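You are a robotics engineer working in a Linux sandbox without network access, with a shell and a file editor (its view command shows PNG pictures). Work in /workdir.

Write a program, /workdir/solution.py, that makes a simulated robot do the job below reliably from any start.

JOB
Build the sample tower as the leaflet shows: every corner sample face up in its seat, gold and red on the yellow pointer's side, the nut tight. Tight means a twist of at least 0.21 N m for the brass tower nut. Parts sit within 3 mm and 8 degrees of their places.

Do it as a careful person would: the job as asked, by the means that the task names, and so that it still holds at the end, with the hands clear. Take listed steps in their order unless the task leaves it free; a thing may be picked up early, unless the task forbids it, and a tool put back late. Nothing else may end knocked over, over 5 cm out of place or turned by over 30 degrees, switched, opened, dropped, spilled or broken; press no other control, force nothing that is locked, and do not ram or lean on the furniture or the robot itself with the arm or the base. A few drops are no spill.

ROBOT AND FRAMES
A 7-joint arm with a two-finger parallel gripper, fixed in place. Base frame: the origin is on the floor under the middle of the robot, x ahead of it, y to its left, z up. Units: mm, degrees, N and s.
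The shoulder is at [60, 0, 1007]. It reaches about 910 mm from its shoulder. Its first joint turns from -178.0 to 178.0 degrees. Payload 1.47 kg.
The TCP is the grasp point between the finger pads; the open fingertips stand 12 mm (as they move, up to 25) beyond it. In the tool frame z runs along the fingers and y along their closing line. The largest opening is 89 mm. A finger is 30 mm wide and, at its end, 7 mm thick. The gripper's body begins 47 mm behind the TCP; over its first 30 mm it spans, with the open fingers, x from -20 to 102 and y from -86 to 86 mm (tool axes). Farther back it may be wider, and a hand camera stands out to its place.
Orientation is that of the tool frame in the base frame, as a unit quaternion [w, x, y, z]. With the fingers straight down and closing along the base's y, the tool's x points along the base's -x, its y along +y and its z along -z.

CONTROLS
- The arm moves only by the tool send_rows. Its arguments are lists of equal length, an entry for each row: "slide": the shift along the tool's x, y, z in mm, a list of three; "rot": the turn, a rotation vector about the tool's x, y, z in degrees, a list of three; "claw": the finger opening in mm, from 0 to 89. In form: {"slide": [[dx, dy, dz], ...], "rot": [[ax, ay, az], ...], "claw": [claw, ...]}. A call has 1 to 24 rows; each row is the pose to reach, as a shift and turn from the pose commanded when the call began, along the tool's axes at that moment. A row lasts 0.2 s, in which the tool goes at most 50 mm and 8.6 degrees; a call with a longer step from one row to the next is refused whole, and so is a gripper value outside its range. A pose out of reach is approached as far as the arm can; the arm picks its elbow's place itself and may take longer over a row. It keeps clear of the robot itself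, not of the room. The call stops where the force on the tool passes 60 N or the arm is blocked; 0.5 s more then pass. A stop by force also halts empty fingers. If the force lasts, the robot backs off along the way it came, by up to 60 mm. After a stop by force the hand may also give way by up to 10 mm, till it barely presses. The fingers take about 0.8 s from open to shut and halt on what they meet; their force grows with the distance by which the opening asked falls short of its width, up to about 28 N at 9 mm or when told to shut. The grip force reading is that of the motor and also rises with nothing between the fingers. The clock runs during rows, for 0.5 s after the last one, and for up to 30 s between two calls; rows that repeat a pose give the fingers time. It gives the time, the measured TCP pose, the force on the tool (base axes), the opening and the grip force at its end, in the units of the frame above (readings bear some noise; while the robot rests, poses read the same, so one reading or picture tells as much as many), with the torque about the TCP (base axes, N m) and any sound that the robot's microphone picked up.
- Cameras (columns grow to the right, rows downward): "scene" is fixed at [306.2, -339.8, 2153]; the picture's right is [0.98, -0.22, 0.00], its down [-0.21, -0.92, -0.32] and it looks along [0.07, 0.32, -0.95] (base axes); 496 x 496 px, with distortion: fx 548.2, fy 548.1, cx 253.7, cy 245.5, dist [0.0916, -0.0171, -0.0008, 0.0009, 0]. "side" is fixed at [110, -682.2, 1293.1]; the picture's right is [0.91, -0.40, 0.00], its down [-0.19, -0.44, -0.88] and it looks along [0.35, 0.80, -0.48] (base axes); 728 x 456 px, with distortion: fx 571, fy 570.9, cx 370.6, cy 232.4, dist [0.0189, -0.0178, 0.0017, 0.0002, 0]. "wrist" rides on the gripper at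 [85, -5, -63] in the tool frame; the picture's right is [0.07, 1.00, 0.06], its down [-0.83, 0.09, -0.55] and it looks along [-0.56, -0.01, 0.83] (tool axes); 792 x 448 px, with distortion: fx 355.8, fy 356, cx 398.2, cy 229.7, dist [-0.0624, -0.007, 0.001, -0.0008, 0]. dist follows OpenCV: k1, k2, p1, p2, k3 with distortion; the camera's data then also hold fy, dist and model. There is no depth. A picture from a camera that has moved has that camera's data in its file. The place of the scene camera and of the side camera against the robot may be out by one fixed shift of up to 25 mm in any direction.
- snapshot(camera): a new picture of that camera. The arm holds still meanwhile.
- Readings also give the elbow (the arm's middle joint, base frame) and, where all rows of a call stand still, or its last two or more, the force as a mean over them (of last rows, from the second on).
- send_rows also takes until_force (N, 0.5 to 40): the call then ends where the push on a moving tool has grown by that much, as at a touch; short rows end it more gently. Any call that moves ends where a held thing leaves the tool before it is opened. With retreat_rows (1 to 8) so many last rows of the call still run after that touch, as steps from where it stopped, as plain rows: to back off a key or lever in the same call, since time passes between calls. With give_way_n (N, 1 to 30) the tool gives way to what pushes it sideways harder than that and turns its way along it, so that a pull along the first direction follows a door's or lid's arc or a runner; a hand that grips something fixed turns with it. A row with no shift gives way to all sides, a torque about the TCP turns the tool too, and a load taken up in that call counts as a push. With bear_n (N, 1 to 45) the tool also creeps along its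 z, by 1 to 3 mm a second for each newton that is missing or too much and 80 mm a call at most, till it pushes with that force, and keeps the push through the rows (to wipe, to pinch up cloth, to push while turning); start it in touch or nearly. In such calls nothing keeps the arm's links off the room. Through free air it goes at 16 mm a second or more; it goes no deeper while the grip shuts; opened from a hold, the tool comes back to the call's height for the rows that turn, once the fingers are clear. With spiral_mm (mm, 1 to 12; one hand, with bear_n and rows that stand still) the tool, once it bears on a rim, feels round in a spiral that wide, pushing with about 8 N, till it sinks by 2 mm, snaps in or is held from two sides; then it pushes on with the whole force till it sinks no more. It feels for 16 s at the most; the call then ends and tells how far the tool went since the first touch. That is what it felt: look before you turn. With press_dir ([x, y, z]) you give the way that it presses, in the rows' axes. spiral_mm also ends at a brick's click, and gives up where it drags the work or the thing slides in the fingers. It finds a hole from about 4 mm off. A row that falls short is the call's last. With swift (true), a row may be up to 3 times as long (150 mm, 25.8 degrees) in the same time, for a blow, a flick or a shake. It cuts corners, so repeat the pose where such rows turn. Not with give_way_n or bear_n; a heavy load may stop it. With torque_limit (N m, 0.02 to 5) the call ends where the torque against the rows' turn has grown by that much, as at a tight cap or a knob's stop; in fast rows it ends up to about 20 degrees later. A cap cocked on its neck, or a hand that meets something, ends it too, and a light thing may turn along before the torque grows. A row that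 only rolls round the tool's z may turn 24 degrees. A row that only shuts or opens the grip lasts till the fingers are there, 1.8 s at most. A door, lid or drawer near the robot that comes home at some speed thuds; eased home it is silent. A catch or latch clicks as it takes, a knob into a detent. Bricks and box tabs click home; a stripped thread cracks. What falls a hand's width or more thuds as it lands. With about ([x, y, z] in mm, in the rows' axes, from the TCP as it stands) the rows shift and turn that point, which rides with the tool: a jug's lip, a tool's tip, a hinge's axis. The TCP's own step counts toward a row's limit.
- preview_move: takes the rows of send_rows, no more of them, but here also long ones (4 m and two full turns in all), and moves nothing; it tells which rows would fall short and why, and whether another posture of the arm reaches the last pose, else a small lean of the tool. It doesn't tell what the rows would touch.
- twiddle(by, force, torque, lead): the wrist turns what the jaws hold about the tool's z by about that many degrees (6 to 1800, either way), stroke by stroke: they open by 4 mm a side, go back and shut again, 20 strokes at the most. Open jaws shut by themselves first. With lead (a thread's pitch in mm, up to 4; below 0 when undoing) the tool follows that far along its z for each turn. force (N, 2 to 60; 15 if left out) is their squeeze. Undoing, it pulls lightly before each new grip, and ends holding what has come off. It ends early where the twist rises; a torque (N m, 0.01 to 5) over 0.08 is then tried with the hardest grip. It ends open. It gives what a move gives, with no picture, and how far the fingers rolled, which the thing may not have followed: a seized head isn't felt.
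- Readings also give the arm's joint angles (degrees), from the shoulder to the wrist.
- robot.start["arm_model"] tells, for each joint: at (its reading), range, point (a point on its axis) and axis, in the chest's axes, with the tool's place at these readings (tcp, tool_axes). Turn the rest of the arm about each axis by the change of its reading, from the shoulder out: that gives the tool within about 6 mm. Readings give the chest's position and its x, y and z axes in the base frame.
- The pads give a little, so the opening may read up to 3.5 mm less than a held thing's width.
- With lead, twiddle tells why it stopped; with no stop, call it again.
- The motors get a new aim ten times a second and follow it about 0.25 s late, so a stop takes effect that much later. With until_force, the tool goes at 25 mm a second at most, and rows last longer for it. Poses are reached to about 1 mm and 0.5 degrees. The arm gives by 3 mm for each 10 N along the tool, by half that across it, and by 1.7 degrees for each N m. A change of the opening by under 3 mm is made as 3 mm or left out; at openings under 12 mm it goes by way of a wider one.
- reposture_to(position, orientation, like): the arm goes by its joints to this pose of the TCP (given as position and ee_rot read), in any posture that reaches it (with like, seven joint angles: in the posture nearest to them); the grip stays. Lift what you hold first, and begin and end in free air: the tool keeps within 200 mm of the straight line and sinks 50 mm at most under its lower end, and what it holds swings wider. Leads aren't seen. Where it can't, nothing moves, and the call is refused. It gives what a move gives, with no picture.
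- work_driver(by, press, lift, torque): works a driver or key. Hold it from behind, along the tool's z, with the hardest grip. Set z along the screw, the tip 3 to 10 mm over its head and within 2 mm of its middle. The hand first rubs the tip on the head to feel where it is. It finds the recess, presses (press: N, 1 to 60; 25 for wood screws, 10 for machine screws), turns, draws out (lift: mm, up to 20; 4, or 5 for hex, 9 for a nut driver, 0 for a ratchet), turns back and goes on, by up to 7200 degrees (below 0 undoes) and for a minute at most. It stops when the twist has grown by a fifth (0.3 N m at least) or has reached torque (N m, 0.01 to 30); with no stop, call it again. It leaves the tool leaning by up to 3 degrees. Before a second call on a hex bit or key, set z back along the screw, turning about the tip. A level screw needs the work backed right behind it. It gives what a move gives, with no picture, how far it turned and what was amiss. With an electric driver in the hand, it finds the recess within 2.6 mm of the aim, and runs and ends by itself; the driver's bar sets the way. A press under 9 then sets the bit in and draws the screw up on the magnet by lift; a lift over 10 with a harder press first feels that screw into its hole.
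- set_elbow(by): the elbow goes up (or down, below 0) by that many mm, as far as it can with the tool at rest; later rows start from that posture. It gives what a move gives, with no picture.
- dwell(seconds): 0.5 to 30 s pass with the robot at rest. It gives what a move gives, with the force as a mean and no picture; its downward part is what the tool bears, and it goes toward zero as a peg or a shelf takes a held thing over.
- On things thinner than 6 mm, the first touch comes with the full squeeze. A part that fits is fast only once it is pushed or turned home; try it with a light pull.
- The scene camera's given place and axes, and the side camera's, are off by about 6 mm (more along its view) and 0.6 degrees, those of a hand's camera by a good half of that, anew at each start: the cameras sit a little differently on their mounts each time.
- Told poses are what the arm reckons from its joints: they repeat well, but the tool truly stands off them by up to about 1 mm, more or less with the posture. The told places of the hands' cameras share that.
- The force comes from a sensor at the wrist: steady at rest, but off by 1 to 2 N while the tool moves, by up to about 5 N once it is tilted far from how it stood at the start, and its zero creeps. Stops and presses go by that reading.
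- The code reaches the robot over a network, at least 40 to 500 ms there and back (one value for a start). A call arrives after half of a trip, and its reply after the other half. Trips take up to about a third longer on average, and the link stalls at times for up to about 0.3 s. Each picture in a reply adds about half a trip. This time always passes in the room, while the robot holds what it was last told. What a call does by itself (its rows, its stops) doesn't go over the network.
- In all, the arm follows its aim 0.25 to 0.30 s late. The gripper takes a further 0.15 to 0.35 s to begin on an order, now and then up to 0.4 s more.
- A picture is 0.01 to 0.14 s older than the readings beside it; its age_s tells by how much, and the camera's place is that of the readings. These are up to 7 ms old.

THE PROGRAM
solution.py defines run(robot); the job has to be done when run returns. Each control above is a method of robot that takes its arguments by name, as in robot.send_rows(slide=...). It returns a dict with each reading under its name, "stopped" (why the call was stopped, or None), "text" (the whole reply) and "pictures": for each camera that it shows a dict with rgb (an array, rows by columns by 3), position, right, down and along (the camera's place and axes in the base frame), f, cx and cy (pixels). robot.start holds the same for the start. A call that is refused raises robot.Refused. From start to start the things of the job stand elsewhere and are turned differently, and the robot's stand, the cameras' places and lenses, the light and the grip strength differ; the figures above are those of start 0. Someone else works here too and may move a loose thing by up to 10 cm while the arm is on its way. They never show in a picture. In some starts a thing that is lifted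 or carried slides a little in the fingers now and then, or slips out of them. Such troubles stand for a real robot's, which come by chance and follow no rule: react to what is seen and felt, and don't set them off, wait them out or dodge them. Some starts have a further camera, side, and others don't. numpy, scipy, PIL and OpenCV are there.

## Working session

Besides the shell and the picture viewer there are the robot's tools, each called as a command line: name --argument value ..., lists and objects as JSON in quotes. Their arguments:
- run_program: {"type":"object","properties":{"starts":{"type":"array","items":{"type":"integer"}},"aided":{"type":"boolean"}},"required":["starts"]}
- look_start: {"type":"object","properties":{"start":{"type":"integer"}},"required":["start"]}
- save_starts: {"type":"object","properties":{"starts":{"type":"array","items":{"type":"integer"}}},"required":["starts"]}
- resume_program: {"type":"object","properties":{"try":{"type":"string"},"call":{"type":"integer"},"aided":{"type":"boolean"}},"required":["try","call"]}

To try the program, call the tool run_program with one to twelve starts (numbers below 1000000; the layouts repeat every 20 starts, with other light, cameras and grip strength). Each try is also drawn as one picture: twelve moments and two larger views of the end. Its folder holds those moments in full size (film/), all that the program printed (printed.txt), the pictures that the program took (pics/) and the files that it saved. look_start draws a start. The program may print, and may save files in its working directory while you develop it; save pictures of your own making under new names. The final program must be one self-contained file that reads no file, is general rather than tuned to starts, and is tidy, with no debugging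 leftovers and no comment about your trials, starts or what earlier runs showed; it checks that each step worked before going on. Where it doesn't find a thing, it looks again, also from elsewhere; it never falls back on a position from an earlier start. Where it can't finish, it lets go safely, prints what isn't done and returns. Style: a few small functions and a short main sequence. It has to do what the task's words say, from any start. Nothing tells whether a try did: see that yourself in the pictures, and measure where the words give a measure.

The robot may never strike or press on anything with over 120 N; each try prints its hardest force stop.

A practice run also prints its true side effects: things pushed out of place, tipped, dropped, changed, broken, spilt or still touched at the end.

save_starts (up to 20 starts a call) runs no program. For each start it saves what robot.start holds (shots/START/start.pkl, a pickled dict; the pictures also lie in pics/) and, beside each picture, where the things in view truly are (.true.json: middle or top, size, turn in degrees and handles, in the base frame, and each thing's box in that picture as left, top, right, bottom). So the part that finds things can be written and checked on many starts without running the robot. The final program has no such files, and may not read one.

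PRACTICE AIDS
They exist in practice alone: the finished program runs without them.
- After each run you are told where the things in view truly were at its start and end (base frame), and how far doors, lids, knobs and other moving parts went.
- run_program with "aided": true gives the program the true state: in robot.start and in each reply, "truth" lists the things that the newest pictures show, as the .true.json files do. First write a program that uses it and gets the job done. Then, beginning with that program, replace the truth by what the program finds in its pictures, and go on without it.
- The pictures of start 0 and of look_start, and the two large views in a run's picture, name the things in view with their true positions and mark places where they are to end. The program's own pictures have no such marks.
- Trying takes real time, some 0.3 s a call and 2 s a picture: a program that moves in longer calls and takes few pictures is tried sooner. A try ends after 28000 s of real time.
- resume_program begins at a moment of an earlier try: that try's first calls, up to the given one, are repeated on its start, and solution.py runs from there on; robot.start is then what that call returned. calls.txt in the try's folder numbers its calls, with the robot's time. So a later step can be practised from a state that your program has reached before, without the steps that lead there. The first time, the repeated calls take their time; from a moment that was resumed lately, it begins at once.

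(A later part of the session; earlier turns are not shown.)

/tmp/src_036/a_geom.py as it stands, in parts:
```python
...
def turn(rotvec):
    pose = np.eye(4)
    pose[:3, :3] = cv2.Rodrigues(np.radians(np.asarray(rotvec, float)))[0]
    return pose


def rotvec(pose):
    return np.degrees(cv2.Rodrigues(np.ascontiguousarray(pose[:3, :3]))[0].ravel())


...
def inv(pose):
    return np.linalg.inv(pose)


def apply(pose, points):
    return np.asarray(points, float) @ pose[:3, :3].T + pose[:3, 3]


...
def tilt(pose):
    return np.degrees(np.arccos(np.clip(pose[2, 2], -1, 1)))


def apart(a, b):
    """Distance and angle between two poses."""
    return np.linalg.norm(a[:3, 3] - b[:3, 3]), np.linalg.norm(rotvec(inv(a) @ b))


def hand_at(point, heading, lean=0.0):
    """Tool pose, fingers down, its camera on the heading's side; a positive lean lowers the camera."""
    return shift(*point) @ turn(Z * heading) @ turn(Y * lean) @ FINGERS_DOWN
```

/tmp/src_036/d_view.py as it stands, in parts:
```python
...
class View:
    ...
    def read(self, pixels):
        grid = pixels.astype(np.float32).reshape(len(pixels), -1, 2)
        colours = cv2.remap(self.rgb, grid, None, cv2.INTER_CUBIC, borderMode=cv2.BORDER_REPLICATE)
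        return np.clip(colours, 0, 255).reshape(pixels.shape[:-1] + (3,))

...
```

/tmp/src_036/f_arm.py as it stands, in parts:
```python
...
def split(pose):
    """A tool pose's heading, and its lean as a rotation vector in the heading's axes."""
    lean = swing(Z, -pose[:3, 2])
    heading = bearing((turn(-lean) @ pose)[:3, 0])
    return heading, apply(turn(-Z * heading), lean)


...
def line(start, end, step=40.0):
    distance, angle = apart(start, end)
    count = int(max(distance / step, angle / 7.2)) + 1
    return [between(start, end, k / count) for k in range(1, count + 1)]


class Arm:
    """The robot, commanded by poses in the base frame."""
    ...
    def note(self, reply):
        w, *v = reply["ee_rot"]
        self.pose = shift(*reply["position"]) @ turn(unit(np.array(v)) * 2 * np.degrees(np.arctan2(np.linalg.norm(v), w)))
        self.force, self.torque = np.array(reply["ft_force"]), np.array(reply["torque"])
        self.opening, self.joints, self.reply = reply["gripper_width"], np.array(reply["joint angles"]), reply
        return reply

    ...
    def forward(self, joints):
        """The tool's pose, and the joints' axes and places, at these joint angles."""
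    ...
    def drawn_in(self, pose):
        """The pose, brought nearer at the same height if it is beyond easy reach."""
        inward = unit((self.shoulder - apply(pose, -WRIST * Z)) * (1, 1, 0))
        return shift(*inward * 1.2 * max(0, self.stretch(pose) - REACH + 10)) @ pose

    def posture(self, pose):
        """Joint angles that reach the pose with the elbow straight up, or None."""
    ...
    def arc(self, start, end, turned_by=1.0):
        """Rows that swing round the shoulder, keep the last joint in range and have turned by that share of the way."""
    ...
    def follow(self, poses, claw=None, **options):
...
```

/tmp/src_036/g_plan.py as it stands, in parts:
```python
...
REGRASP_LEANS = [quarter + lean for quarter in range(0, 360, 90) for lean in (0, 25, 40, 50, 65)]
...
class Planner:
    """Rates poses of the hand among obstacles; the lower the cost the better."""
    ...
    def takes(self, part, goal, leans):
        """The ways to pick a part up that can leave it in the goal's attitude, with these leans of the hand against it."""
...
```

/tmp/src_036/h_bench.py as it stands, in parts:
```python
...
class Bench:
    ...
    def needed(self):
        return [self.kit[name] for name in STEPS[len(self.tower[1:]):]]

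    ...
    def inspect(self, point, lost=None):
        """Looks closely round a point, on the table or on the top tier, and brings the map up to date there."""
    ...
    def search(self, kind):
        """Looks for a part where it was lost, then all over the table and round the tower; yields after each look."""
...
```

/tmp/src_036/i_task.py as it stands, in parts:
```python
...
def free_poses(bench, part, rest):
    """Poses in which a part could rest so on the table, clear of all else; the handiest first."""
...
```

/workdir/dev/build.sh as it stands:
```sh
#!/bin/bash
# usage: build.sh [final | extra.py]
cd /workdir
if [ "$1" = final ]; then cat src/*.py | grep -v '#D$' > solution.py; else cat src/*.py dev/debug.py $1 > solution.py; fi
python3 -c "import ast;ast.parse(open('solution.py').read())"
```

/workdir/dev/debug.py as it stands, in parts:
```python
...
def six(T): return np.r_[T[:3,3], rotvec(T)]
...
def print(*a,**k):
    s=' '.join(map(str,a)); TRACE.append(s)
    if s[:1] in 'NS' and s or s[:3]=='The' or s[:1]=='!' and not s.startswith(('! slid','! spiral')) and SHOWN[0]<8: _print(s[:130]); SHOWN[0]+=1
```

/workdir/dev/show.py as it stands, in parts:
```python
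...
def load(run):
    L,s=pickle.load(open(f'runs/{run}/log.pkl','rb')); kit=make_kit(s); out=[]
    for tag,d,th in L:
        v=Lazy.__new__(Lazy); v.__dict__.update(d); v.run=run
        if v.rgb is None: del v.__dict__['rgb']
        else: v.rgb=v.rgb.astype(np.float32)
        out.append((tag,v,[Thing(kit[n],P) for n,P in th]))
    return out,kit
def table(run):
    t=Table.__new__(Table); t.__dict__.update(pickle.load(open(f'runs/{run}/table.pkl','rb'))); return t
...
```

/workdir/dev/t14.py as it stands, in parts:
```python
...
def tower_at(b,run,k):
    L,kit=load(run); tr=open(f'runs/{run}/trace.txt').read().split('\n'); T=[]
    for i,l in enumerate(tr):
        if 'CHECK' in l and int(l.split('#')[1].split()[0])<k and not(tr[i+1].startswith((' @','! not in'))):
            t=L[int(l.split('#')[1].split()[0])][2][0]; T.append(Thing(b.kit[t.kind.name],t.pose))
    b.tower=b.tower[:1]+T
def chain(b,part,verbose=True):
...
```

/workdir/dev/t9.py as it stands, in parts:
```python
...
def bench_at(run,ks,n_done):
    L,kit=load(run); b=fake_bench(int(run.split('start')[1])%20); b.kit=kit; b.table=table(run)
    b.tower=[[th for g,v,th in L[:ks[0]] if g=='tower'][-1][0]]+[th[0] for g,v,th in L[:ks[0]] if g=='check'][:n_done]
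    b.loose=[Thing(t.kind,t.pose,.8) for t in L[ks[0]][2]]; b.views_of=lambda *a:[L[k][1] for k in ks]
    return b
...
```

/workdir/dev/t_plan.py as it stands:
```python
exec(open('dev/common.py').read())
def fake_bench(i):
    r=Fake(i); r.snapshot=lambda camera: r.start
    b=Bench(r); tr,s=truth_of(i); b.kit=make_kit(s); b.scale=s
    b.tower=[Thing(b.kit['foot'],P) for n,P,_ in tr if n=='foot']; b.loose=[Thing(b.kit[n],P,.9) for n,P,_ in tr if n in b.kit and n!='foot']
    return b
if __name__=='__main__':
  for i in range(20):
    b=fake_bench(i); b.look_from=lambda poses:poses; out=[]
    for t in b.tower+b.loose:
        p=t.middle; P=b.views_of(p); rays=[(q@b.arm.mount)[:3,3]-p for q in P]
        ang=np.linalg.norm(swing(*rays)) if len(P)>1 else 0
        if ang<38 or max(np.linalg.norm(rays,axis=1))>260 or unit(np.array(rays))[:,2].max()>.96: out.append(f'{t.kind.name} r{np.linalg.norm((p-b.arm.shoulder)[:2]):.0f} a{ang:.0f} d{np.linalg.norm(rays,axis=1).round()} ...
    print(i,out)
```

```bash
cd /workdir && cat dev/t14.py | cut -c1-260; echo; cat dev/t9.py | cut -c1-260; echo; cat dev/t1.py | cut -c1-260; echo; cut -c1-260 dev/resume.py; cut -c1-220 dev/debug.py
```

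```text
exec(open('/workdir/dev/t9.py').read().split("\nif __name__")[0])
def tower_at(b,run,k):
    L,kit=load(run); tr=open(f'runs/{run}/trace.txt').read().split('\n'); T=[]
    for i,l in enumerate(tr):
        if 'CHECK' in l and int(l.split('#')[1].split()[0])<k and not(tr[i+1].startswith((' @','! not in'))):
            t=L[int(l.split('#')[1].split()[0])][2][0]; T.append(Thing(b.kit[t.kind.name],t.pose))
    b.tower=b.tower[:1]+T
def chain(b,part,verbose=True):
    kind=part.kind; out=[]; ledge=b.ledge; loose=b.loose; b.loose=[t for t in loose if t.kind is not kind]+[part]
    for _ in range(5):
        t0=time.time(); pl=Planner(b,part); g=plan(b,pl,part); d=plan_regrasp(b,pl,part) if g.cost>7 else Grasp(np.inf)
        ok=g.cost<min(d.cost+4,30); w=g if ok else d
        out.append('%s t%.0f c%.0f'%('go' if ok else 're',tilt(part.pose),w.cost)+(' w%.0f l%.0f'%(w.width,180-tilt(w.start@w.hold))+'U'*(len(w.way)>2) if w.cost<1e3 else '')+' %.0fs'%(time.time()-t0))
        if ok or d.cost>45: break
        b.loose.remove(part); part=Thing(kind,d.goal,.8); b.loose.append(part); b.ledge=b.ledge[:0]
    b.ledge,b.loose=ledge,loose
    return ok,out
if __name__=='__main__':
  for run,ks,p in(('022_start18',(160,161),(357,62,750)),('022_start8',(213,244),(600,75,750)),('022_start8',(213,218),(600,75,750)),('022_start2',(138,139),(517,133,757))):
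    b=bench_at(run,ks,0); tower_at(b,run,ks[0]); kind=b.needed[0]; b.loose=[t for t in b.loose if t.kind is not kind]; p=np.array(p,float)
    b.inspect(p,kind); b.look_from=lambda P:P
    print([ (b.arm.polar(q)[3:].round(), (q@b.arm.mount)[:3,3].round()) for q in Bench.views_of(b,p)])
    for part in [t for t in b.loose if t.kind is kind]: print(kind.name,part.pose[:3,3],part.score,chain(b,part))

exec(open('/workdir/dev/t1.py').read())
exec(open('dev/t_plan.py').read().split('if __name')[0].split('\n',1)[1])
say=print; keep=lambda *a:''
def bench_at(run,ks,n_done):
    L,kit=load(run); b=fake_bench(int(run.split('start')[1])%20); b.kit=kit; b.table=table(run)
    b.tower=[[th for g,v,th in L[:ks[0]] if g=='tower'][-1][0]]+[th[0] for g,v,th in L[:ks[0]] if g=='check'][:n_done]
    b.loose=[Thing(t.kind,t.pose,.8) for t in L[ks[0]][2]]; b.views_of=lambda *a:[L[k][1] for k in ks]
    return b
if __name__=='__main__':
  print([int(np.linalg.norm((fake_bench(i).tower[0].pose[:2,3]-(60,0)))) for i in range(20)])
  for run,ks,n,p in(('017_start4',(135,136),12,(320,645,760)),('017_start15',(168,169),14,(618,92,754))):
    b=bench_at(run,ks,n); kind=b.needed[0]; b.loose=[t for t in b.loose if t.kind.name!='small gold sample']; b.inspect(np.array(p,float),kind); part=[t for t in b.loose if t.kind is kind][0]
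    for _ in range(3):
        t0=time.time(); pl=Planner(b,part); g=plan(b,pl,part)
        print(kind.name,part.pose[:3,3],'tilt %.0f direct %.1f'%(tilt(part.pose),g.cost))
        if g.cost<7: break
        d=plan_regrasp(b,pl,part); print('  %.0fs'%(time.time()-t0),d.cost,d.width,split(d.start@d.hold),split(d.goal@d.hold),d.hold[:3,3])
        b.loose.remove(part); part=Thing(kind,d.goal,.8); b.loose.append(part); b.ledge=b.ledge[:0]

exec(open('/workdir/dev/show.py').read().split('if __name__')[0])

# usage: resume.py RUN view_idx n_parts [lostx losty] -> dev/extra.py (bench state before logged view idx)
exec(open('/workdir/dev/t14.py').read().split("\nif __name__")[0])
import base64,zlib
run,k,n=sys.argv[1],int(sys.argv[2]),int(sys.argv[3]); L,kit=load(run)
ki=max(i for i in range(k+1) if L[i][0]=='inspect'); b=bench_at(run,(ki,),0); b.tower=[[th for g,v,th in L[:k] if g=='tower'][-1][0]]; tower_at(b,run,k)
sv=[(v,th) for g,v,th in L if g=='survey']; tops=b.tops([v for v,_ in sv]); foot=max((t.foot_guess(kit['foot']) for t in tops),key=lambda g:g.score)
clutter=b.table.clutter(tops,sv[0][1]+[foot]); m=b.table.mats; b.table.learn_mats([sv[0][1]],foot); b.table.mats=m
need=[k.name for k in b.needed]; loose=[t for t in b.loose if t.kind.name in need and not(len(sys.argv)>4 and t.kind.name==need[0])]
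S=dict(table=b.table.__dict__,err=sv[0][0].mount_error,scale=kit['foot'].scale,clutter=clutter,tower=[(t.kind.name,t.pose) for t in b.tower],loose=[(t.kind.name,t.pose) for t in loose],
       lost=[np.array([*map(float,sys.argv[4:6]),b.table.level])] if len(sys.argv)>4 else [])
print(len(b.tower),need[:2],len(loose))
open('dev/extra.py','w').write(f'''
import base64,zlib
def _run(robot):
    S=pickle.loads(zlib.decompress(base64.b64decode({base64.b64encode(zlib.compress(pickle.dumps(S)))!r})))
    b=STATE['bench']=Bench(robot); b.table=Table.__new__(Table); b.table.__dict__.update(S['table']); b.arm.mount_error[:]=S['err']; b.scale=S['scale']; b.kit=make_kit(b.scale)
    b.clutter=S['clutter']; b.tower=[Thing(b.kit[n],P) for n,P in S['tower']]; b.loose=[Thing(b.kit[n],P,.8) for n,P in S['loose']]; b.lost_at=S['lost']
    b.stand_back(); b.measure_tower()
    try:
        for _ in range({n}): add(b,b.needed[0])
    except Trouble as t: print('Stopped',t)
    b.stand_back(); print('The end',len(b.tower),b.tight)
''')
import pickle, time, traceback
np.set_printoptions(precision=1, suppress=True, linewidth=200)
LOG=[]; STATE={'n':0}; TEXTS=[]
def six(T): return np.r_[T[:3,3], rotvec(T)]
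def say(*a): print(*[('%.2f'%x if isinstance(x,(float,np.floating)) else x[:45] if isinstance(x,str) and x.startswith('stopped') else x) for x in a],'@%d'%STATE['n'])
_vinit=View.__init__
def _vi(self,*a): _vinit(self,*a); self.call=STATE['n']
View.__init__=_vi
def keep(tag, views, things=()):
    for v in views: LOG.append((tag, v.__dict__|{'rgb':None}, [(t.kind.name,t.pose.copy()) for t in things]))
    return '#%d'%(len(LOG)-1)
class Spy:
    def __init__(s,r): s.r=r; s.start=r.start; s.Refused=r.Refused
    def __getattr__(s,name):
        def f(**k):
            r=getattr(s.r,name)(**k); STATE['n']+=1
            if name!='snapshot': TEXTS.append('%d %s %s | %s'%(STATE['n'],name,{a:(len(b) if a=='claw' else b) for a,b in k.items() if a not in('slide','rot','position','orientation','like')},' '.join(r['text'].split()))
            return r
        return f
_run=run
def run(robot):
    t0=time.time(); c0=time.process_time()
    try: _run(Spy(robot))
    finally:
        b=STATE.get('bench'); pickle.dump((LOG,getattr(b,'scale',1)),open('log.pkl','wb'))
        if hasattr(b,'table'): pickle.dump(b.table.__dict__,open('table.pkl','wb'))
        open('texts.txt','w').write('\n'.join(TEXTS))
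        open('trace.txt','w').write('\n'.join(TRACE)); _print('wall %.0f cpu %.0f'%(time.time()-t0,time.process_time()-c0))
TRACE=[]; _print=print; SHOWN=[0]
def print(*a,**k):
    s=' '.join(map(str,a)); TRACE.append(s)
    if s[:1] in 'NS' and s or s[:3]=='The' or s[:1]=='!' and not s.startswith(('! slid','! spiral')) and SHOWN[0]<8: _print(s[:130]); SHOWN[0]+=1
```

```bash
cd /workdir && python3 dev/show.py 036_start303 236 237
```

```text
(no output)
```

View /workdir/v/a.png

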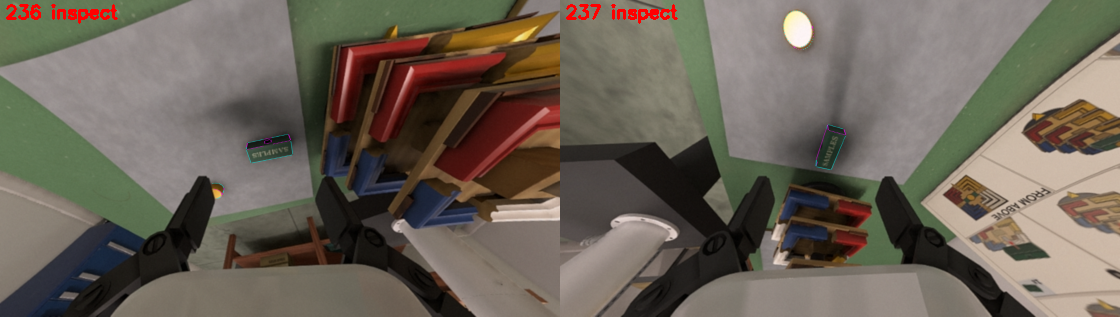

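```bash
cd /workdir && cat > dev/t20.py <<'E'
exec(open('/workdir/dev/t14.py').read().split("\nif __name")[0])
run,ks='036_start303',(236,237)
b=bench_at(run,ks,0); tower_at(b,run,ks[0]); kind=b.needed[0]; print(kind.name,[t.kind.name for t in b.loose])
b.inspect(np.array((539.3,231.2,763.4)),kind)
part=[t for t in b.loose if t.kind is kind][0]; print(part.pose, len(b.ledge), b.table.level)
pl=Planner(b,part)
for rest in kind.rests:
    tk=pl.takes(part,rest[0],REGRASP_LEANS); print(tilt(rest[0]),len(tk),[(round(t.cost,1),round(t.width),split(t.start@t.hold)) for t in tk[:4]])
    print(len(list(free_poses(b,part,rest))))
print(chain(b,part))
E
python3 dev/t20.py 2>&1 | cut -c1-400
```

```text
header ['header', 'nut']
 inspect [539.3 231.2 763.4] 2 / 2 
[[  0.33  -0.     0.94 526.94]
 [  0.94   0.    -0.33 235.38]
 [  0.     1.     0.   763.33]
 [  0.     0.     0.     1.  ]] 2769 753.0879548528115
0.0 0 []
240
90.0 12 [(np.float64(2.4), 67, (np.float64(-19.402195078979783), array([-0., 25.,  0.]))), (np.float64(2.4), 67, (np.float64(-19.402195078979787), array([-0., 40.,  0.]))), (np.float64(2.5), 67, (np.float64(-19.402195078979783), array([-0., -0.,  0.]))), (np.float64(2.7), 67, (np.float64(160.5978049210202), array([ 0., 25.,  0.])))]
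480
(False, ['re t90 cinf 7s'])
```

```bash
cd /workdir; for s in 304 307; do echo == $s; grep -B9 -A3 "not in place" runs/036_start$s/trace.txt | grep -v "route\|tower \[\|inspect" | cut -c1-130; done; echo == 309; grep -B18 -A8 "Trouble with the small blue" runs/036_start309/trace.txt | cut -c1-130
```

```text
== 304
  inhand [-0.4 -0.8  0.5  0.3  1.4 -0.3] 0.83 66.80 #69 @183
  tier [-1.  -0.7  0.   0.6  0.   0.2] 0.84 #70 @183
  lower False [-0.4  0.7  9.2  0.3 -0.4 -0.1] [ 0.  -0.2  0.1] @184
  inhand [ 0.1 -0.8  0.7  0.3  0.8 -0.3] 0.92 66.80 #71 @185
  tier [-1.  -0.7  0.5  0.6 -0.2  0.3] 0.91 #72 @185
  lower False [-0.3 -0.9 -0.6 -0.2  0.4 -0.2] [-0.5 -0.3 -0.1] @186
  tier on foot [ 0.1 -0.  38.7 -0.4 -0.1 90. ] colour 0.60 0.88 @193
  CHECK [ 1.2  1.5 -2.7  0.8  1.3  0.2] 0.70 0.50 #75 @193
! not in place @193
large gold sample at [523.1 231.3 788.9] tilt 7.48 0.71 @207
--
  inhand [ 0.5 -0.6  1.3 -0.2  0.9 -0. ] 0.85 40.70 #203 @555
  tier [-0.5 -0.4 -0.1  0.  -0.2  0. ] 0.84 #204 @555
  lower False [ 0.2  0.9  9.6  0.2  0.  -0.2] [ 0.2 -0.5  0.1] @556
  inhand [ 0.5 -0.2  1.1 -0.1  1.2 -0.3] 0.88 40.70 #205 @557
  tier [-0.5 -0.   0.1  0.  -0.2 -0. ] 0.86 #206 @557
  lower False [ 0.2 -0.7  0.3 -0.1 -0.3  0.1] [ 0.2 -0.4  2. ] @558
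  tier on foot [ -0.2   0.2 128.   -0.1  -0.   90.2] colour 0.74 0.70 @565
  CHECK [-0.8  0.9 -2.5  0.8  2.3  1.9] 0.85 0.50 #209 @565
! not in place @565
small gold sample at [543.2 217.5 881.5] tilt 4.43 0.75 @574
--
  inhand [ 0.5 -0.8 -0.9  0.3 -1.3 -0.1] 0.90 14.80 #215 @583
  tier [-0.2 -1.4  0.1  0.1 -0.  -0.3] 0.86 #216 @583
  lower False [ 0.5  0.3  9.3  0.  -0.1  0.2] [-0.2 -0.4 -0.1] @584
  inhand [ 0.4 -1.3 -0.7  0.2 -1.6  0.2] 0.90 14.80 #217 @585
  tier [-0.2 -1.8  0.5 -0.1 -0.2 -0.1] 0.83 #218 @585
  lower False [-0.1 -0.2 -0.6  0.2 -0.3  0.2] [ 0.  -0.1  0.7] @586
  tier on foot [ -0.3   0.1 128.   -0.2  -0.1  90.5] colour 0.74 0.76 @593
  CHECK [-0.4  1.4 -3.   1.3  2.4  1.1] 0.84 0.50 #221 @593
! not in place @593
small gold sample at [543.1 218.  880.7] tilt 0.00 0.77 @602
--
  inhand [-0.7 -0.1 -0.3 -0.6 -1.4 -0.4] 0.85 40.70 #227 @611
  tier [ 0.2  0.9 -0.4  0.1  0.1  0.2] 0.84 #228 @611
  lower False [ 0.3  0.1  9.4  0.3  0.4 -0.1] [-0.2 -0.4 -0.4] @612
  inhand [-0.2  0.5  0.2 -0.4 -1.8 -0.4] 0.90 40.70 #229 @613
  tier [ 0.1  0.7 -0.  -0.  -0.2  0.2] 0.84 #230 @613
  lower False [-0.2  0.4 -0.1 -0.1 -0.3 -0.1] [ 0.4 -0.5  0.5] @614
  tier on foot [ -0.2   0.1 128.   -0.2  -0.1  90.6] colour 0.74 0.75 @621
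  CHECK [-0.7  1.3 -2.6  1.2  2.7  0.8] 0.85 0.50 #233 @621
! not in place @621
small gold sample at [542.3 217.6 880.4] tilt 0.00 0.77 @633
== 307
  inhand [ 0.6 -0.3  0.6 -0.3  0.  -0.6] 0.86 41.20 #183 @494
  tier [-0.5 -0.3  0.5  0.1 -0.2  0.3] 0.82 #184 @494
  lower False [-0.6 -0.   9.3 -0.1 -0.  -0.4] [ 0.1  0.  -0.4] @495
  inhand [ 0.5 -0.   0.7 -0.3 -1.2 -0.4] 0.80 41.20 #185 @496
  tier [-0.2  0.   0.5  0.  -0.2  0.4] 0.78 #186 @496
  lower True [-0.4 -0.8  1.4 -0.1  0.4  0.2] [-0.6 -0.1  0.5] @497
  tier on foot [ -0.2  -0.3 127.8   0.4   0.3  90.4] colour 0.75 0.62 @504
  CHECK [ 2.9  1.1 -2.3  0.3  0.4  0.7] 0.80 0.50 #189 @504
! not in place @504
small gold sample at [372.9 217.9 880.5] tilt 0.00 0.77 @512
== 309
  pre [ 2.4  0.1  0.6  0.   0.  -0. ] 0.72 room 30.00 #170 @447
  down None [ 0.1 -0.3 -0.3  0.   0.4  0. ] [ -4.  38. -11.  94.   9.  48.  24.] @448
  route [  0   0   0   0   0   0   0   0   0   0   0   0   0   0   0   0   0   0   0   0   0   0   0   0   0   0   0  15 165 165 1
  inhand [-1.4  0.4  1.4 -0.2 -1.   0.3] 0.89 42.00 #171 @454
  tier [-0.7 -0.2 -0.4  0.2 -0.1 -0.1] 0.90 #172 @454
  lower False [ 0.7  0.5  9.5  0.1 -0.2  0.2] [-0.1  0.  -0.1] @455
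  inhand [-0.9  0.6  1.6 -0.1 -1.1  0.2] 0.82 42.00 #173 @456
  tier [-0.7 -0.3 -0.3  0.1 -0.1 -0.1] 0.92 #174 @456
  lower True [ 0.1 -0.1  3.5  0.  -0.1  0. ] [-0.4 -0.5  0.3] @457
  lower False [ 0.2 -0.1  8.7  0.  -0.1  0. ] [-0.2 -0.1 -0.1] @458
  inhand [-0.6  0.6  2.  -0.1 -1.2  0.2] 0.79 42.00 #175 @459
  tier [-0.5 -1.  -0.1  0.2 -0.  -1.3] 0.93 #176 @459
  lower True [-0.5  0.4  3.   0.  -0.2  0.1] [-0.3 -0.6  0.5] @460
  lower False [ 0.9  0.1  9.   0.  -0.3  0.1] [0.5 0.1 0.4] @461
  inhand [-0.1  0.4  2.1 -0.   0.9  0.3] 0.82 42.00 #177 @462
  tier [-0.1 -1.2 -0.2  0.2  0.  -2.1] 0.93 #178 @462
  lower True [-0.2  0.7  3.9  0.2 -0.3  0.3] [ 0.  -0.3  1.3] @463
  lower False [-0.3 -1.3  8.1 -0.2 -0.8  0.3] [ 0.  -0.1  0.3] @464
Trouble with the small blue sample: the small blue sample does not go into its seat
! 961.20 small blue sample : the small blue sample does not go into its seat [520. 274. 920.] 42.00 @464
  route [   0    0    0    0    0    0    0    0    0    0    0    0    0    0    0    0    0    0    0    0    0    0    0 -180 -
  lower True [-0.5 -0.8  2.3 -0.3  0.1 -0.4] [-0.2 -0.3  0.6] @468
  tower [-0.4 -0.7 -0.2  0.   0.  -0.1] 0.77 0.89 #180 @478
  tier on foot [  0.2   0.  130.7   0.2   0.3  89.4] colour 0.00 0.00 @478
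  CHECK [ 0.4  1.7 -2.6 -0.3 -1.   4.2] 0.49 0.68 #181 @478
 @478
 inspect [ 657.8 -142.6  765.9] 5 / 5 #183 @483
```

```bash
cd /workdir && sed -n '/^7[6-9] /p;/^9[4-6] /p' runs/036_start302/texts.txt | sed 's/chest position.*\]\]//; s/ee_rot[^]]*\]//; s/torque[^]]*\]//' | cut -c1-420; python3 - <<'E'
import re,glob,numpy as np
for r in sorted(glob.glob('/workdir/runs/036_*')+glob.glob('/workdir/runs/029_*')):
    J=np.array([eval(m) for m in re.findall(r'joint angles: (\[.*?\])',open(r+'/texts.txt').read())])
    t=open(r+'/texts.txt').read()
    print(r[-12:],np.abs(J).max(0).round(),(np.abs(J[:,2])>45).mean().round(2),t.count('reposture_to'),t.count('out of reach'),t.count('blocked'))
E
```

```text
76 send_rows {'claw': 6} | t: 196.3 position: [542.1, 616.1, 852.0]  ft_force: [-1.5, -0.1, 0.6]  gripper_width: 88.9 grasp_force: 0.1 joint angles: [34.3, 56.3, 29.0, 67.8, -44.4, 35.0, 31.5] elbow: [268.0, 172.9, 1131.0] joints allow a turn about the tool's z of: [190.0, -210.0] 
78 send_rows {'claw': 8} | t: 200.4 position: [656.1, 580.1, 836.2]  ft_force: [-2.1, -0.3, -1.4]  gripper_width: 39.5 grasp_force: 0.0 joint angles: [14.9, 85.2, 65.9, 45.3, -31.4, 36.4, -50.9] elbow: [331.1, 121.9, 1010.0] joints allow a turn about the tool's z of: [250.0, -130.0] the forearm leant on something, up to 17 N  stops so far: 1 stopped in row 8: the arm was blocked (forearm on something outside); the co
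79 dwell {'seconds': 1.0} | t: 202.2 position: [656.4, 579.9, 836.2]  ft_force: [-2.7, 0.3, -0.8] mean force: [-2.76, 0.21, -0.76]  gripper_width: 39.5 grasp_force: 0.1 joint angles: [15.0, 85.2, 65.9, 45.2, -31.4, 36.4, -50.9] elbow: [331.1, 121.9, 1010.0] the forearm leant on something, up to 8 N  stops so far: 1
94 send_rows {'claw': 8} | t: 236.9 position: [655.3, 578.5, 836.3]  ft_force: [-2.5, 0.4, -0.4]  gripper_width: 39.9 grasp_force: 0.0 joint angles: [21.9, 74.7, 39.3, 47.6, 8.8, 33.4, -67.9] elbow: [320.0, 140.0, 1045.0] joints allow a turn about the tool's z of: [260.0, -120.0]  stops so far: 1
95 send_rows {'claw': 1, 'until_force': 10} | t: 237.9 position: [654.7, 579.5, 829.9]  ft_force: [-2.8, 0.3, -0.8]  gripper_width: 39.9 grasp_force: 0.0 joint angles: [22.1, 75.4, 39.3, 47.2, 8.8, 33.2, -68.2] elbow: [319.9, 141.0, 1042.3] joints allow a turn about the tool's z of: [260.0, -120.0]  stops so far: 1
029_start200 [165.  55. 148. 168.  56. 125. 149.] 0.16 5 0 0
029_start201 [146.  64. 155. 170.  82. 119. 156.] 0.12 5 0 0
029_start203 [160.  68. 148. 171.  67. 116. 154.] 0.21 5 0 0
029_start204 [165.  73. 146. 162.  98. 108. 157.] 0.28 38 0 1
029_start205 [ 85.  81.  97. 148.  98. 105. 174.] 0.11 6 0 0
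029_start208 [121.  75. 117. 148.  94.  88. 153.] 0.12 6 0 0
029_start212 [105.  65. 135. 161.  85. 127. 155.] 0.13 10 0 0
029_start214 [124.  60. 139. 159.  92. 119. 175.] 0.19 7 0 0
029_start215 [146.  78. 154. 169.  80.  97. 159.] 0.24 18 0 0
029_start216 [102.  76. 110. 154.  97. 104. 175.] 0.08 4 0 0
029_start217 [158.  71. 152. 157.  62. 118. 133.] 0.2 50 0 0
029_start218 [107.  57. 142. 170.  95. 112. 157.] 0.11 5 0 0
036_start302 [175.  85. 149. 159.  76. 110. 159.] 0.13 4 1 1
036_start303 [162.  64. 158. 172.  68. 109. 146.] 0.12 15 0 0
036_start304 [164.  72. 154. 151.  91. 102. 157.] 0.24 7 0 0
036_start306 [139.  65. 151. 165.  69. 109. 147.] 0.11 7 0 0
036_start307 [117.  65. 149. 168.  54. 112. 168.] 0.14 5 0 0
036_start309 [ 94.  63. 142. 163.  59. 108. 151.] 0.07 5 0 0
036_start310 [110.  63. 139. 165.  68. 116. 161.] 0.09 4 0 0
036_start311 [113.  72. 141. 147.  77.  88. 155.] 0.12 4 0 0
036_start313 [ 91.  35.  49. 140.  13.  68. 115.] 0.17 2 0 0
036_start315 [169.  77. 146. 147.  93. 104. 170.] 0.18 6 0 0
036_start317 [103.  71. 138. 158.  64. 116. 161.] 0.1 9 0 0
036_start319 [106.  82. 111. 151.  85. 113. 157.] 0.08 5 0 0
```

```bash
cd /workdir; cat > dev/t21.py <<'E'
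# elbow swivel statistics: t21.py PREFIX
import re,glob,sys,numpy as np
from scipy.spatial.transform import Rotation as R
np.set_printoptions(precision=0,suppress=True,linewidth=200)
def rows(r):
    for l in open(r+'/texts.txt'):
        g=lambda k:np.array(eval(re.search(k+r': (\[.*?\])',l).group(1)),float)
        try: p,q,e,j=g(' position'),g('ee_rot'),g('elbow'),g('joint angles')
        except Exception: continue
        M=R.from_quat(np.r_[q[1:],q[0]]).as_matrix(); s=np.array([60,0,1007.]); w=p-247*M[:,2]; a=(w-s)/np.linalg.norm(w-s)
        side=np.cross([0,0,1],a); side/=np.linalg.norm(side); up=np.cross(a,side)
        n=re.search(r"'claw': (\d+)",l)
        yield int(l.split()[0]),np.degrees(np.arctan2((e-s)@side,(e-s)@up)),e[2],np.linalg.norm(w-s),int(n.group(1)) if n else 0,j
if __name__=='__main__':
  for r in sorted(glob.glob(f'/workdir/runs/{sys.argv[1]}_*')):
    D=list(rows(r)); A=np.array([d[:5] for d in D]); f=np.abs(A[:,1]); k=A[:,2].argmin(); d=np.diff(f); kk=d.argmax()
    print(r[-8:],'swivel pct',np.percentile(f,(50,90,99,100)),'>25: %.2f'%(f>25).mean(),'lowest',A[k],'largest step',A[kk,1:2],A[kk+1])
E
python3 dev/t21.py 036; grep -h "blocked\|leant" runs/0[23]*/texts.txt | sed 's/chest position.*\]\]//; s/ee_rot[^]]*\]//; s/torque[^]]*\]//' | cut -c1-430; grep -l "blocked\|leant" runs/0[23]*/texts.txt; grep -l set_elbow runs/*/calls.txt | head
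```

```text
start302 swivel pct [ 8. 30. 52. 81.] >25: 0.13 lowest [  78.  -81. 1010.  700.    8.] largest step [-32.] [  78.  -81. 1010.  700.    8.]
start303 swivel pct [ 6. 19. 37. 60.] >25: 0.05 lowest [ 346.    5. 1126.  676.    3.] largest step [11.] [ 433.   60. 1168.  403.    4.]
start304 swivel pct [10. 32. 39. 41.] >25: 0.17 lowest [  78.  -38. 1058.  708.    2.] largest step [-3.] [ 133.  -31. 1231.  635.   12.]
start306 swivel pct [ 4. 24. 51. 61.] >25: 0.08 lowest [ 522.  -51. 1103.  656.    1.] largest step [-15.] [  25.  -40. 1234.  513.   24.]
start307 swivel pct [ 6. 25. 38. 47.] >25: 0.10 lowest [ 364.   -8. 1082.  700.    1.] largest step [-14.] [ 478.  -39. 1223.  403.   17.]
start309 swivel pct [ 5. 20. 38. 47.] >25: 0.06 lowest [  54.  -27. 1104.  683.    1.] largest step [8.] [  27.   44. 1201.  291.   19.]
start310 swivel pct [ 3. 18. 51. 69.] >25: 0.06 lowest [  62.   -0. 1096.  697.    3.] largest step [0.] [  25.  -23. 1258.  504.    8.]
start311 swivel pct [ 8. 29. 54. 60.] >25: 0.16 lowest [  51.  -56. 1074.  718.    1.] largest step [-9.] [ 200.  -36. 1110.  709.   14.]
start313 swivel pct [ 2.  9. 10. 10.] >25: 0.00 lowest [  11.   -9. 1276.  412.    7.] largest step [1.] [  11.   -9. 1276.  412.    7.]
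start315 swivel pct [ 7. 33. 57. 59.] >25: 0.15 lowest [  57.  -57. 1047.  702.    3.] largest step [-20.] [  48.  -49. 1164.  616.   24.]
start317 swivel pct [ 5. 25. 49. 61.] >25: 0.10 lowest [ 404.   -1. 1053.  716.    3.] largest step [19.] [ 516.   43. 1150.  641.   18.]
start319 swivel pct [ 5. 24. 52. 84.] >25: 0.09 lowest [  53.  -45. 1052.  703.    2.] largest step [39.] [  69.   84. 1087.  398.   11.]
56 send_rows {'claw': 1, 'until_force': 5} | t: 172.8 position: [576.5, 488.5, 820.2]  ft_force: [0.8, 1.4, 1.0]  gripper_width: 34.4 grasp_force: 0.1 joint angles: [2.2, 57.4, 47.6, 87.4, -15.3, 28.1, 127.8] elbow: [323.8, 49.1, 1134.9] joints allow a turn about the tool's z of: [80.0, -330.0] the forearm leant on something, up to 38 N  stops so far: 1 stopped in row 1: the arm was blocked (forearm on something outside); the 
57 dwell {'seconds': 1.0} | t: 174.6 position: [576.6, 488.6, 820.2]  ft_force: [1.0, 1.3, 0.9] mean force: [0.91, 1.23, 0.99]  gripper_width: 34.4 grasp_force: 0.1 joint angles: [2.2, 57.4, 47.6, 87.4, -15.3, 28.1, 127.8] elbow: [323.8, 49.1, 1134.9] the forearm leant on something, up to 6 N  stops so far: 1
58 send_rows {'claw': 3} | t: 176.6 position: [576.5, 488.6, 820.3]  ft_force: [0.9, 1.1, 0.8] mean force: [0.92, 1.23, 0.96]  gripper_width: 40.4 grasp_force: 0.0 joint angles: [2.2, 57.4, 47.6, 87.4, -15.3, 28.2, 127.8] elbow: [323.8, 49.1, 1134.9] joints allow a turn about the tool's z of: [80.0, -330.0] the forearm leant on something, up to 6 N  stops so far: 1
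59 send_rows {'claw': 24} | t: 182.3 position: [362.9, 267.4, 1085.3]  ft_force: [0.6, 0.7, 0.2]  gripper_width: 88.8 grasp_force: 0.0 joint angles: [-74.1, 54.3, 138.1, 135.0, -51.0, 70.4, 43.2] elbow: [153.1, -197.0, 1209.8] joints allow a turn about the tool's z of: [160.0, -230.0] the forearm leant on something, up to 6 N  stops so far: 1
55 send_rows {'claw': 1, 'until_force': 5} | t: 1026.5 position: [545.2, -52.2, 793.9]  ft_force: [-0.1, 0.0, -0.7]  gripper_width: 28.3 grasp_force: 0.1 joint angles: [80.4, 82.2, -76.1, 117.8, 38.2, 52.1, 78.5] elbow: [159.1, 278.9, 1034.1] joints allow a turn about the tool's z of: [110.0, -310.0] the wrist leant on something, up to 5 N 
56 send_rows {'claw': 3} | t: 1027.9 position: [545.6, -52.5, 795.6]  ft_force: [-0.2, -0.1, -1.0] mean force: [-0.25, -0.02, -0.9]  gripper_width: 15.1 grasp_force: 27.8 joint angles: [80.7, 82.3, -76.2, 118.2, 38.3, 51.6, 78.5] elbow: [157.0, 279.9, 1033.9] joints allow a turn about the tool's z of: [110.0, -310.0] the wrist leant on something, up to 17 N 
57 send_rows {'claw': 3} | t: 1029.2 position: [543.6, -52.9, 830.9]  ft_force: [-0.2, 0.1, -0.9]  gripper_width: 15.1 grasp_force: 28.0 joint angles: [82.0, 79.8, -80.1, 119.1, 35.5, 53.9, 76.7] elbow: [152.2, 279.8, 1050.0] joints allow a turn about the tool's z of: [110.0, -310.0] the wrist leant on something, up to 16 N 
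937 reposture_to {} | t: 2195.6 position: [400.7, 212.0, 1082.5]  ft_force: [0.6, -0.2, 0.4]  gripper_width: 88.8 grasp_force: 0.0 joint angles: [164.1, 47.7, -144.9, 139.2, 39.5, 57.7, -32.4] elbow: [-111.9, 81.0, 1235.8]  stops so far: 1 stopped: the arm was blocked (arm near the robot's body); the commanded pose is now the measured one
78 send_rows {'claw': 8} | t: 200.4 position: [656.1, 580.1, 836.2]  ft_force: [-2.1, -0.3, -1.4]  gripper_width: 39.5 grasp_force: 0.0 joint angles: [14.9, 85.2, 65.9, 45.3, -31.4, 36.4, -50.9] elbow: [331.1, 121.9, 1010.0] joints allow a turn about the tool's z of: [250.0, -130.0] the forearm leant on something, up to 17 N  stops so far: 1 stopped in row 8: the arm was blocked (forearm on something outside); the commanded po
79 dwell {'seconds': 1.0} | t: 202.2 position: [656.4, 579.9, 836.2]  ft_force: [-2.7, 0.3, -0.8] mean force: [-2.76, 0.21, -0.76]  gripper_width: 39.5 grasp_force: 0.1 joint angles: [15.0, 85.2, 65.9, 45.2, -31.4, 36.4, -50.9] elbow: [331.1, 121.9, 1010.0] the forearm leant on something, up to 8 N  stops so far: 1
80 send_rows {'claw': 3} | t: 204.0 position: [655.9, 580.5, 836.7]  ft_force: [-2.7, 0.2, -0.9] mean force: [-2.76, 0.24, -0.78]  gripper_width: 45.6 grasp_force: 0.2 joint angles: [14.8, 85.2, 66.0, 45.5, -31.4, 36.3, -51.0] elbow: [332.1, 122.0, 1010.0] joints allow a turn about the tool's z of: [250.0, -130.0] the forearm leant on something, up to 9 N  stops so far: 1
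81 send_rows {'claw': 14} | t: 208.4 position: [345.7, 281.5, 1086.7]  ft_force: [-1.5, -0.3, 0.3]  gripper_width: 88.9 grasp_force: 0.1 joint angles: [-92.9, 45.9, 148.6, 139.9, -36.3, 55.1, 28.7] elbow: [78.0, -181.0, 1243.0] joints allow a turn about the tool's z of: [170.0, -230.0] the forearm leant on something, up to 16 N  stops so far: 1
runs/022_start2/texts.txt
runs/028_start18/texts.txt
runs/029_start204/texts.txt
runs/036_start302/texts.txt
runs/006_start0/calls.txt
```

```bash
cd /workdir && grep -n -B3 -A3 "set_elbow" runs/006_start0/solution.py | cut -c1-220 | head -30; cut -c1-220 runs/006_start0/printed.txt | tail -20; python3 - <<'E'
import pickle,numpy as np
np.set_printoptions(precision=1,suppress=True)
s=pickle.load(open('/workdir/shots/0/start.pkl','rb'))
for k,v in s['arm_model'].items(): print(k,np.array(v).round(2).tolist())
E
```

```text
136-    at([240, -380, 1080], 66, 0, 'grip', 'side', 22)
137-    at([240, -380, 1080], -114, 0, 'grip', 'side', 22)
138-    a.snap()
139:    o=robot.set_elbow(by=200); print(o['text'])
140-    o=robot.reposture_to(position=o['position'],orientation=o['ee_rot'],like=a.ik(a.p,a.R).tolist()); print(o['text'])
ft_force: [-0.1, -0.1, -0.4]
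torque: [0.01, 0.0, -0.01]
gripper_width: 21.9
grasp_force: 0.0
joint angles: [-45.7, -12.0, -16.7, 110.5, -3.5, 80.8, 52.3]
elbow: [41.0, -2.0, 1303.9]
out of reach, approached as far as the arm can: row 1
chest position: [0.1, 0.0, 1006.9]
chest axes: [[1.0, 0.0, 0.0], [0.0, 1.0, 0.0], [0.0, 0.0, 1.0]]
t: 66.2
position: [240.8, -379.9, 1080.4]
ee_rot: [0.0, -0.547, 0.837, -0.001]
ft_force: [0.2, 0.1, -0.2]
torque: [-0.02, 0.04, -0.02]
gripper_width: 21.9
grasp_force: 0.0
joint angles: [-62.9, -11.4, -1.4, 110.5, -0.3, 80.7, 49.5]
elbow: [55.9, 5.0, 1304.9]
chest position: [0.1, 0.0, 1006.9]
chest axes: [[1.0, 0.0, 0.0], [0.0, 1.0, 0.0], [0.0, 0.0, 1.0]]
at [72.6, -23.3, 0.52, 120.95, 0.27, 82.36, -107.11]
range [[-175.0, 175.0], [-116.0, 118.0], [-175.0, 175.0], [-3.0, 181.0], [-175.0, 175.0], [-95.0, 178.0], [-175.0, 175.0]]
point [[60.0, 0.0, 0.0], [60.0, 0.0, 0.0], [25.3, -110.6, 269.1], [39.3, -64.4, 289.9], [141.0, 270.2, 321.1], [141.0, 270.2, 321.1], [163.1, 342.9, 224.1]]
axis [[0.0, 0.0, 1.0], [-0.95, 0.3, 0.0], [-0.12, -0.38, 0.92], [-0.96, 0.29, -0.0], [0.29, 0.95, -0.13], [-0.96, 0.29, 0.0], [-0.0, 0.0, -1.0]]Traceback (most recent call last):
  File "<stdin>", line 4, in <module>
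numpy._core._exceptions._UFuncOutputCastingError: Cannot cast ufunc 'multiply' output from dtype('float64') to dtype('bool') with casting rule 'same_kind'
```

```bash
cd /workdir && cat > dev/e8.py <<'E'

def _run(robot):
    arm=Arm(robot); rng=np.random.default_rng(1); D=[]
    for k in range(26):
        while True:
            az,r=rng.uniform(-40,70),rng.uniform(330,700)
            goal=hand_at(arm.shoulder+apply(turn(Z*az),(r,0,rng.uniform(0,60))),az+rng.uniform(-140,140),rng.choice([0,0,-30,35]))
            J=arm.posture(goal)
            if J is not None and abs(J[6])<150 and J[5]>15: break
        rows=[arm.drawn_in(p) for p in arm.arc(arm.pose,goal)]; rows=[r for a,b in itertools.pairwise([arm.pose]+rows) for r in line(a,b,45)][:24]
        j0,p0=arm.joints,arm.pose; r=arm.follow(rows); D.append((j0,p0,rows,arm.joints,arm.pose))
        if k%2:
            e,t,p=r['elbow'],r['t'],arm.pose; j=arm.joints
            r=arm.note(robot.set_elbow(by=200)); _print(k,j.round(),arm.joints.round(),e[2],r['elbow'][2],'%.1fs'%(r['t']-t),six(inv(p)@arm.pose),r['stopped'])
    pickle.dump(D,open('moves.pkl','wb')); _print(r.keys())
E
dev/build.sh dev/e8.py
```

```text
(no output)
```

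run_program --starts '[0]' --aided true

```text
start 0: the program ran to its end; ended at 117 s after 40 calls; force stops 0; side effects: none; picture: runs/037_start0/film.png
truly, at the start (base frame, mm): tower foot middle [438.0, 200.0, 839.0], turned -83.0 degrees; black sleeve middle [199.0, 603.0, 764.0], turned -172.0 degrees; large tier middle [432.0, 577.0, 764.0], turned -173.0 degrees; large gold corner sample middle [446.0, 13.0, 761.0], turned -21.0 degrees; large red corner sample middle [589.0, 95.0, 761.0], turned -135.0 degrees; large blue corner sample middle [362.0, -15.0, 761.0], turned -25.0 degrees; large white corner sample middle [525.0, 53.0, 761.0], turned -31.0 degrees; black sleeve middle [179.0, 507.0, 764.0], turned 48.0 degrees; medium tier middle [276.0, 345.0, 764.0], turned -160.0 degrees; medium gold corner sample middle [632.0, -72.0, 761.0], turned -80.0 degrees; medium red corner sample middle [406.0, -124.0, 761.0], turned -28.0 degrees; medium blue corner sample middle [535.0, -75.0, 761.0], turned 174.0 degrees; medium white corner sample middle [473.0, -84.0, 761.0], turned -27.0 degrees; black sleeve middle [247.0, 457.0, 764.0], turned -169.0 degrees; small tier middle [449.0, 380.0, 764.0], turned 8.0 degrees; small gold corner sample middle [562.0, -212.0, 760.0], turned -103.0 degrees
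truly, at the end (base frame, mm): tower foot middle [438.0, 200.0, 839.0], turned -83.0 degrees; black sleeve middle [199.0, 603.0, 764.0], turned -172.0 degrees; large tier middle [432.0, 577.0, 764.0], turned -173.0 degrees; large gold corner sample middle [446.0, 13.0, 761.0], turned -21.0 degrees; large red corner sample middle [589.0, 95.0, 761.0], turned -135.0 degrees; large blue corner sample middle [362.0, -15.0, 761.0], turned -25.0 degrees; large white corner sample middle [525.0, 53.0, 761.0], turned -31.0 degrees; black sleeve middle [179.0, 507.0, 764.0], turned 48.0 degrees; medium tier middle [276.0, 345.0, 764.0], turned -160.0 degrees; medium gold corner sample middle [632.0, -72.0, 761.0], turned -80.0 degrees; medium red corner sample middle [406.0, -124.0, 761.0], turned -28.0 degrees; medium blue corner sample middle [535.0, -75.0, 761.0], turned 174.0 degrees; medium white corner sample middle [473.0, -84.0, 761.0], turned -27.0 degrees; black sleeve middle [247.0, 457.0, 764.0], turned -169.0 degrees; small tier middle [449.0, 380.0, 764.0], turned 8.0 degrees; small gold corner sample middle [562.0, -212.0, 760.0], turned -103.0 degrees
1 [ -5.  37. -53.  67.  29.  89.  32.] [-19.  30. -28.  67.  14.  86.  40.] 1222.0 1236.1 1.3s [ 0.1 -0.3  0.  -0.5 -0.   0.1] None
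3 [ -2. -11. -14. 114.  -2.  76.  64.] [ -2. -11. -14. 114.  -3.  76.  64.] 1304.1 1304.1 0.9s [-0.  -0.4 -0.4 -0.1  0.1 -0.2] None
5 [  27.   31.    3.   62.   -2.   87. -116.] [  27.   31.    3.   62.   -1.   87. -116.] 1231.1 1231.1 0.9s [ 0.1 -0.3  0.4  0.   0.1  0.1] None
7 [  30.   20.   13.   86.   24.   81. -105.] [  30.   20.   13.   86.   24.   81. -105.] 1264.8 1264.8 0.9s [ 0.  -0.1  0.1  0.1 -0.  -0.1] None
9 [ 53.  40.  -9.  58. -28.  93. -74.] [ 53.  40.  -9.  58. -28.  93. -73.] 1200.0 1200.0 0.9s [-0.3 -0.1  0.1 -0.1 -0.   0.1] None
11 [ 38.  16. -18.  91. -14. 102. -33.] [ 38.  16. -18.  92. -14. 102. -33.] 1274.0 1274.0 1.0s [ 0.3 -0.3  0.4  0.1  0.1 -0.1] None
13 [55. 21. -7. 94. -0. 36.  6.] [55. 21. -7. 94. -0. 36.  6.] 1262.0 1262.1 0.9s [-0.2  0.1  0.7 -0.1 -0.1 -0. ] None
15 [ 57.  15.  -3.  91.  18.  52. -40.] [ 57.  15.  -3.  91.  18.  52. -40.] 1276.0 1276.0 1.0s [-0.3  0.1  0.1  0.1 -0.   0.1] None
17 [ 55. -16.  -4. 124.  -1.  73.  53.] [ 55. -16.  -4. 124.  -1.  73.  53.] 1303.1 1303.1 1.0s [ 0.5  0.2 -0.1 -0.  -0.1 -0.1] None
19 [ 37. -24. -25. 125. -10.  77.  43.] [ 12. -21.  -5. 125.  -2.  76.  35.] 1293.9 1298.8 1.3s [ 0.3 -0.3  0.2 -0.2 -0.1  0.1] None
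21 [ 51.  -2.  11. 111. -30.  74. 100.] [ 51.  -2.  11. 111. -30.  74. 100.] 1302.0 1302.0 0.9s [ 0.  -0.4  0.   0.   0.  -0.1] None
23 [51. 23. -9. 79.  4. 78. 32.] [51. 23. -9. 79.  4. 78. 33.] 1256.0 1257.0 0.9s [-0.9 -0.1  0.2  0.1  0.1  0.1] None
25 [ 38.  25. -10.  74.  20. 113.  28.] [ 38.  25. -10.  74.  20. 113.  28.] 1251.0 1251.0 0.9s [0. 0. 0. 0. 0. 0.] None
dict_keys(['stopped', 'text', 't', 'position', 'ee_rot', 'ft_force', 'torque', 'gripper_width', 'grasp_force', 'joint angles', 'elbow', 'out of reach, approached as far as the arm can', 'chest position', 'chest axes', 'truth', 'pictures'])
wall 50 cpu 0
```

```bash
cd /workdir && cat > dev/t22.py <<'E'
exec(open('/workdir/dev/t9.py').read().split("\nif __name")[0])
arm=fake_bench(0).arm; D=pickle.load(open('runs/037_start0/moves.pkl','rb'))
def sim(j,rows,w,g=0,j0=None):
    j=j.copy()
    for pose in rows:
        for _ in range(3):
            at,axes,points=arm.forward(j)
            miss=np.r_[(pose-at)[:3,3]/300,np.radians(rotvec(pose@inv(at)))]
            R=np.c_[np.cross(axes,at[:3,3]-points)/300,axes]*w[:,None]
            j+=w*np.degrees(np.linalg.pinv(R.T)@miss)*(0.5 if _==0 else 1)
    return j
np.set_printoptions(precision=0,suppress=True)
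for j0,p0,rows,j1,p1 in D:
    s=sim(j0,rows,np.ones(7)); print(len(rows),j0[:3],j1[:3],s[:3],np.round(apart(p1,rows[-1]),1).tolist())
E
python3 dev/t22.py
```

```text
23 [ 73. -23.   0.] [ 22.  39. -29.] [ 23.  39. -31.] [1.1, 0.3]
16 [ 22.  39. -29.] [ -5.  37. -53.] [ -5.  37. -52.] [1.8, 0.7]
9 [-19.  30. -28.] [-8. 36. -9.] [ -8.  36. -10.] [1.9, 0.1]
9 [-8. 36. -9.] [ -2. -11. -14.] [ -2. -11. -14.] [0.9, 0.3]
11 [ -2. -11. -14.] [  8. -18. -14.] [  8. -18. -15.] [0.6, 0.3]
22 [  8. -18. -14.] [27. 31.  3.] [26. 31.  4.] [2.4, 0.2]
24 [27. 31.  3.] [ 17.  20. -30.] [ 17.  20. -30.] [0.9, 0.4]
24 [ 17.  20. -30.] [30. 20. 13.] [30. 20. 12.] [2.1, 0.3]
24 [30. 20. 13.] [ 58.  20. -34.] [ 58.  20. -34.] [0.9, 0.3]
23 [ 58.  20. -34.] [53. 40. -9.] [53. 39. -9.] [1.5, 0.4]
14 [53. 40. -9.] [ 33. -25. -25.] [ 32. -25. -24.] [0.9, 0.3]
6 [ 33. -25. -25.] [ 38.  16. -18.] [ 39.  17. -20.] [1.5, 0.1]
17 [ 38.  16. -18.] [ 70.  36. -32.] [ 69.  36. -31.] [1.1, 0.3]
13 [ 70.  36. -32.] [55. 21. -7.] [55. 21. -6.] [0.5, 0.4]
18 [55. 21. -7.] [ 72.   2. -14.] [ 76.   1. -17.] [1.6, 0.2]
24 [ 72.   2. -14.] [57. 15. -3.] [55. 15. -1.] [0.3, 0.2]
20 [57. 15. -3.] [  5.  32. -28.] [  4.  31. -26.] [2.2, 0.5]
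16 [  5.  32. -28.] [ 55. -16.  -4.] [ 56. -17.  -4.] [3.7, 0.5]
16 [ 55. -16.  -4.] [44.  5.  2.] [46.  5. -0.] [0.7, 0.5]
12 [44.  5.  2.] [ 37. -24. -25.] [ 34. -24. -23.] [0.9, 0.5]
24 [ 12. -21.  -5.] [31. 17.  9.] [32. 17.  7.] [1.1, 0.4]
24 [31. 17.  9.] [51. -2. 11.] [54. -2.  8.] [0.9, 0.2]
10 [51. -2. 11.] [ 57. -19.  -3.] [ 54. -19.  -1.] [1.2, 0.4]
10 [ 57. -19.  -3.] [51. 23. -9.] [50. 23. -8.] [0.7, 0.3]
10 [51. 23. -9.] [ 18.  21. -15.] [ 20.  21. -17.] [2.5, 0.4]
9 [ 18.  21. -15.] [ 38.  25. -10.] [37. 25. -9.] [1.8, 0.4]
```

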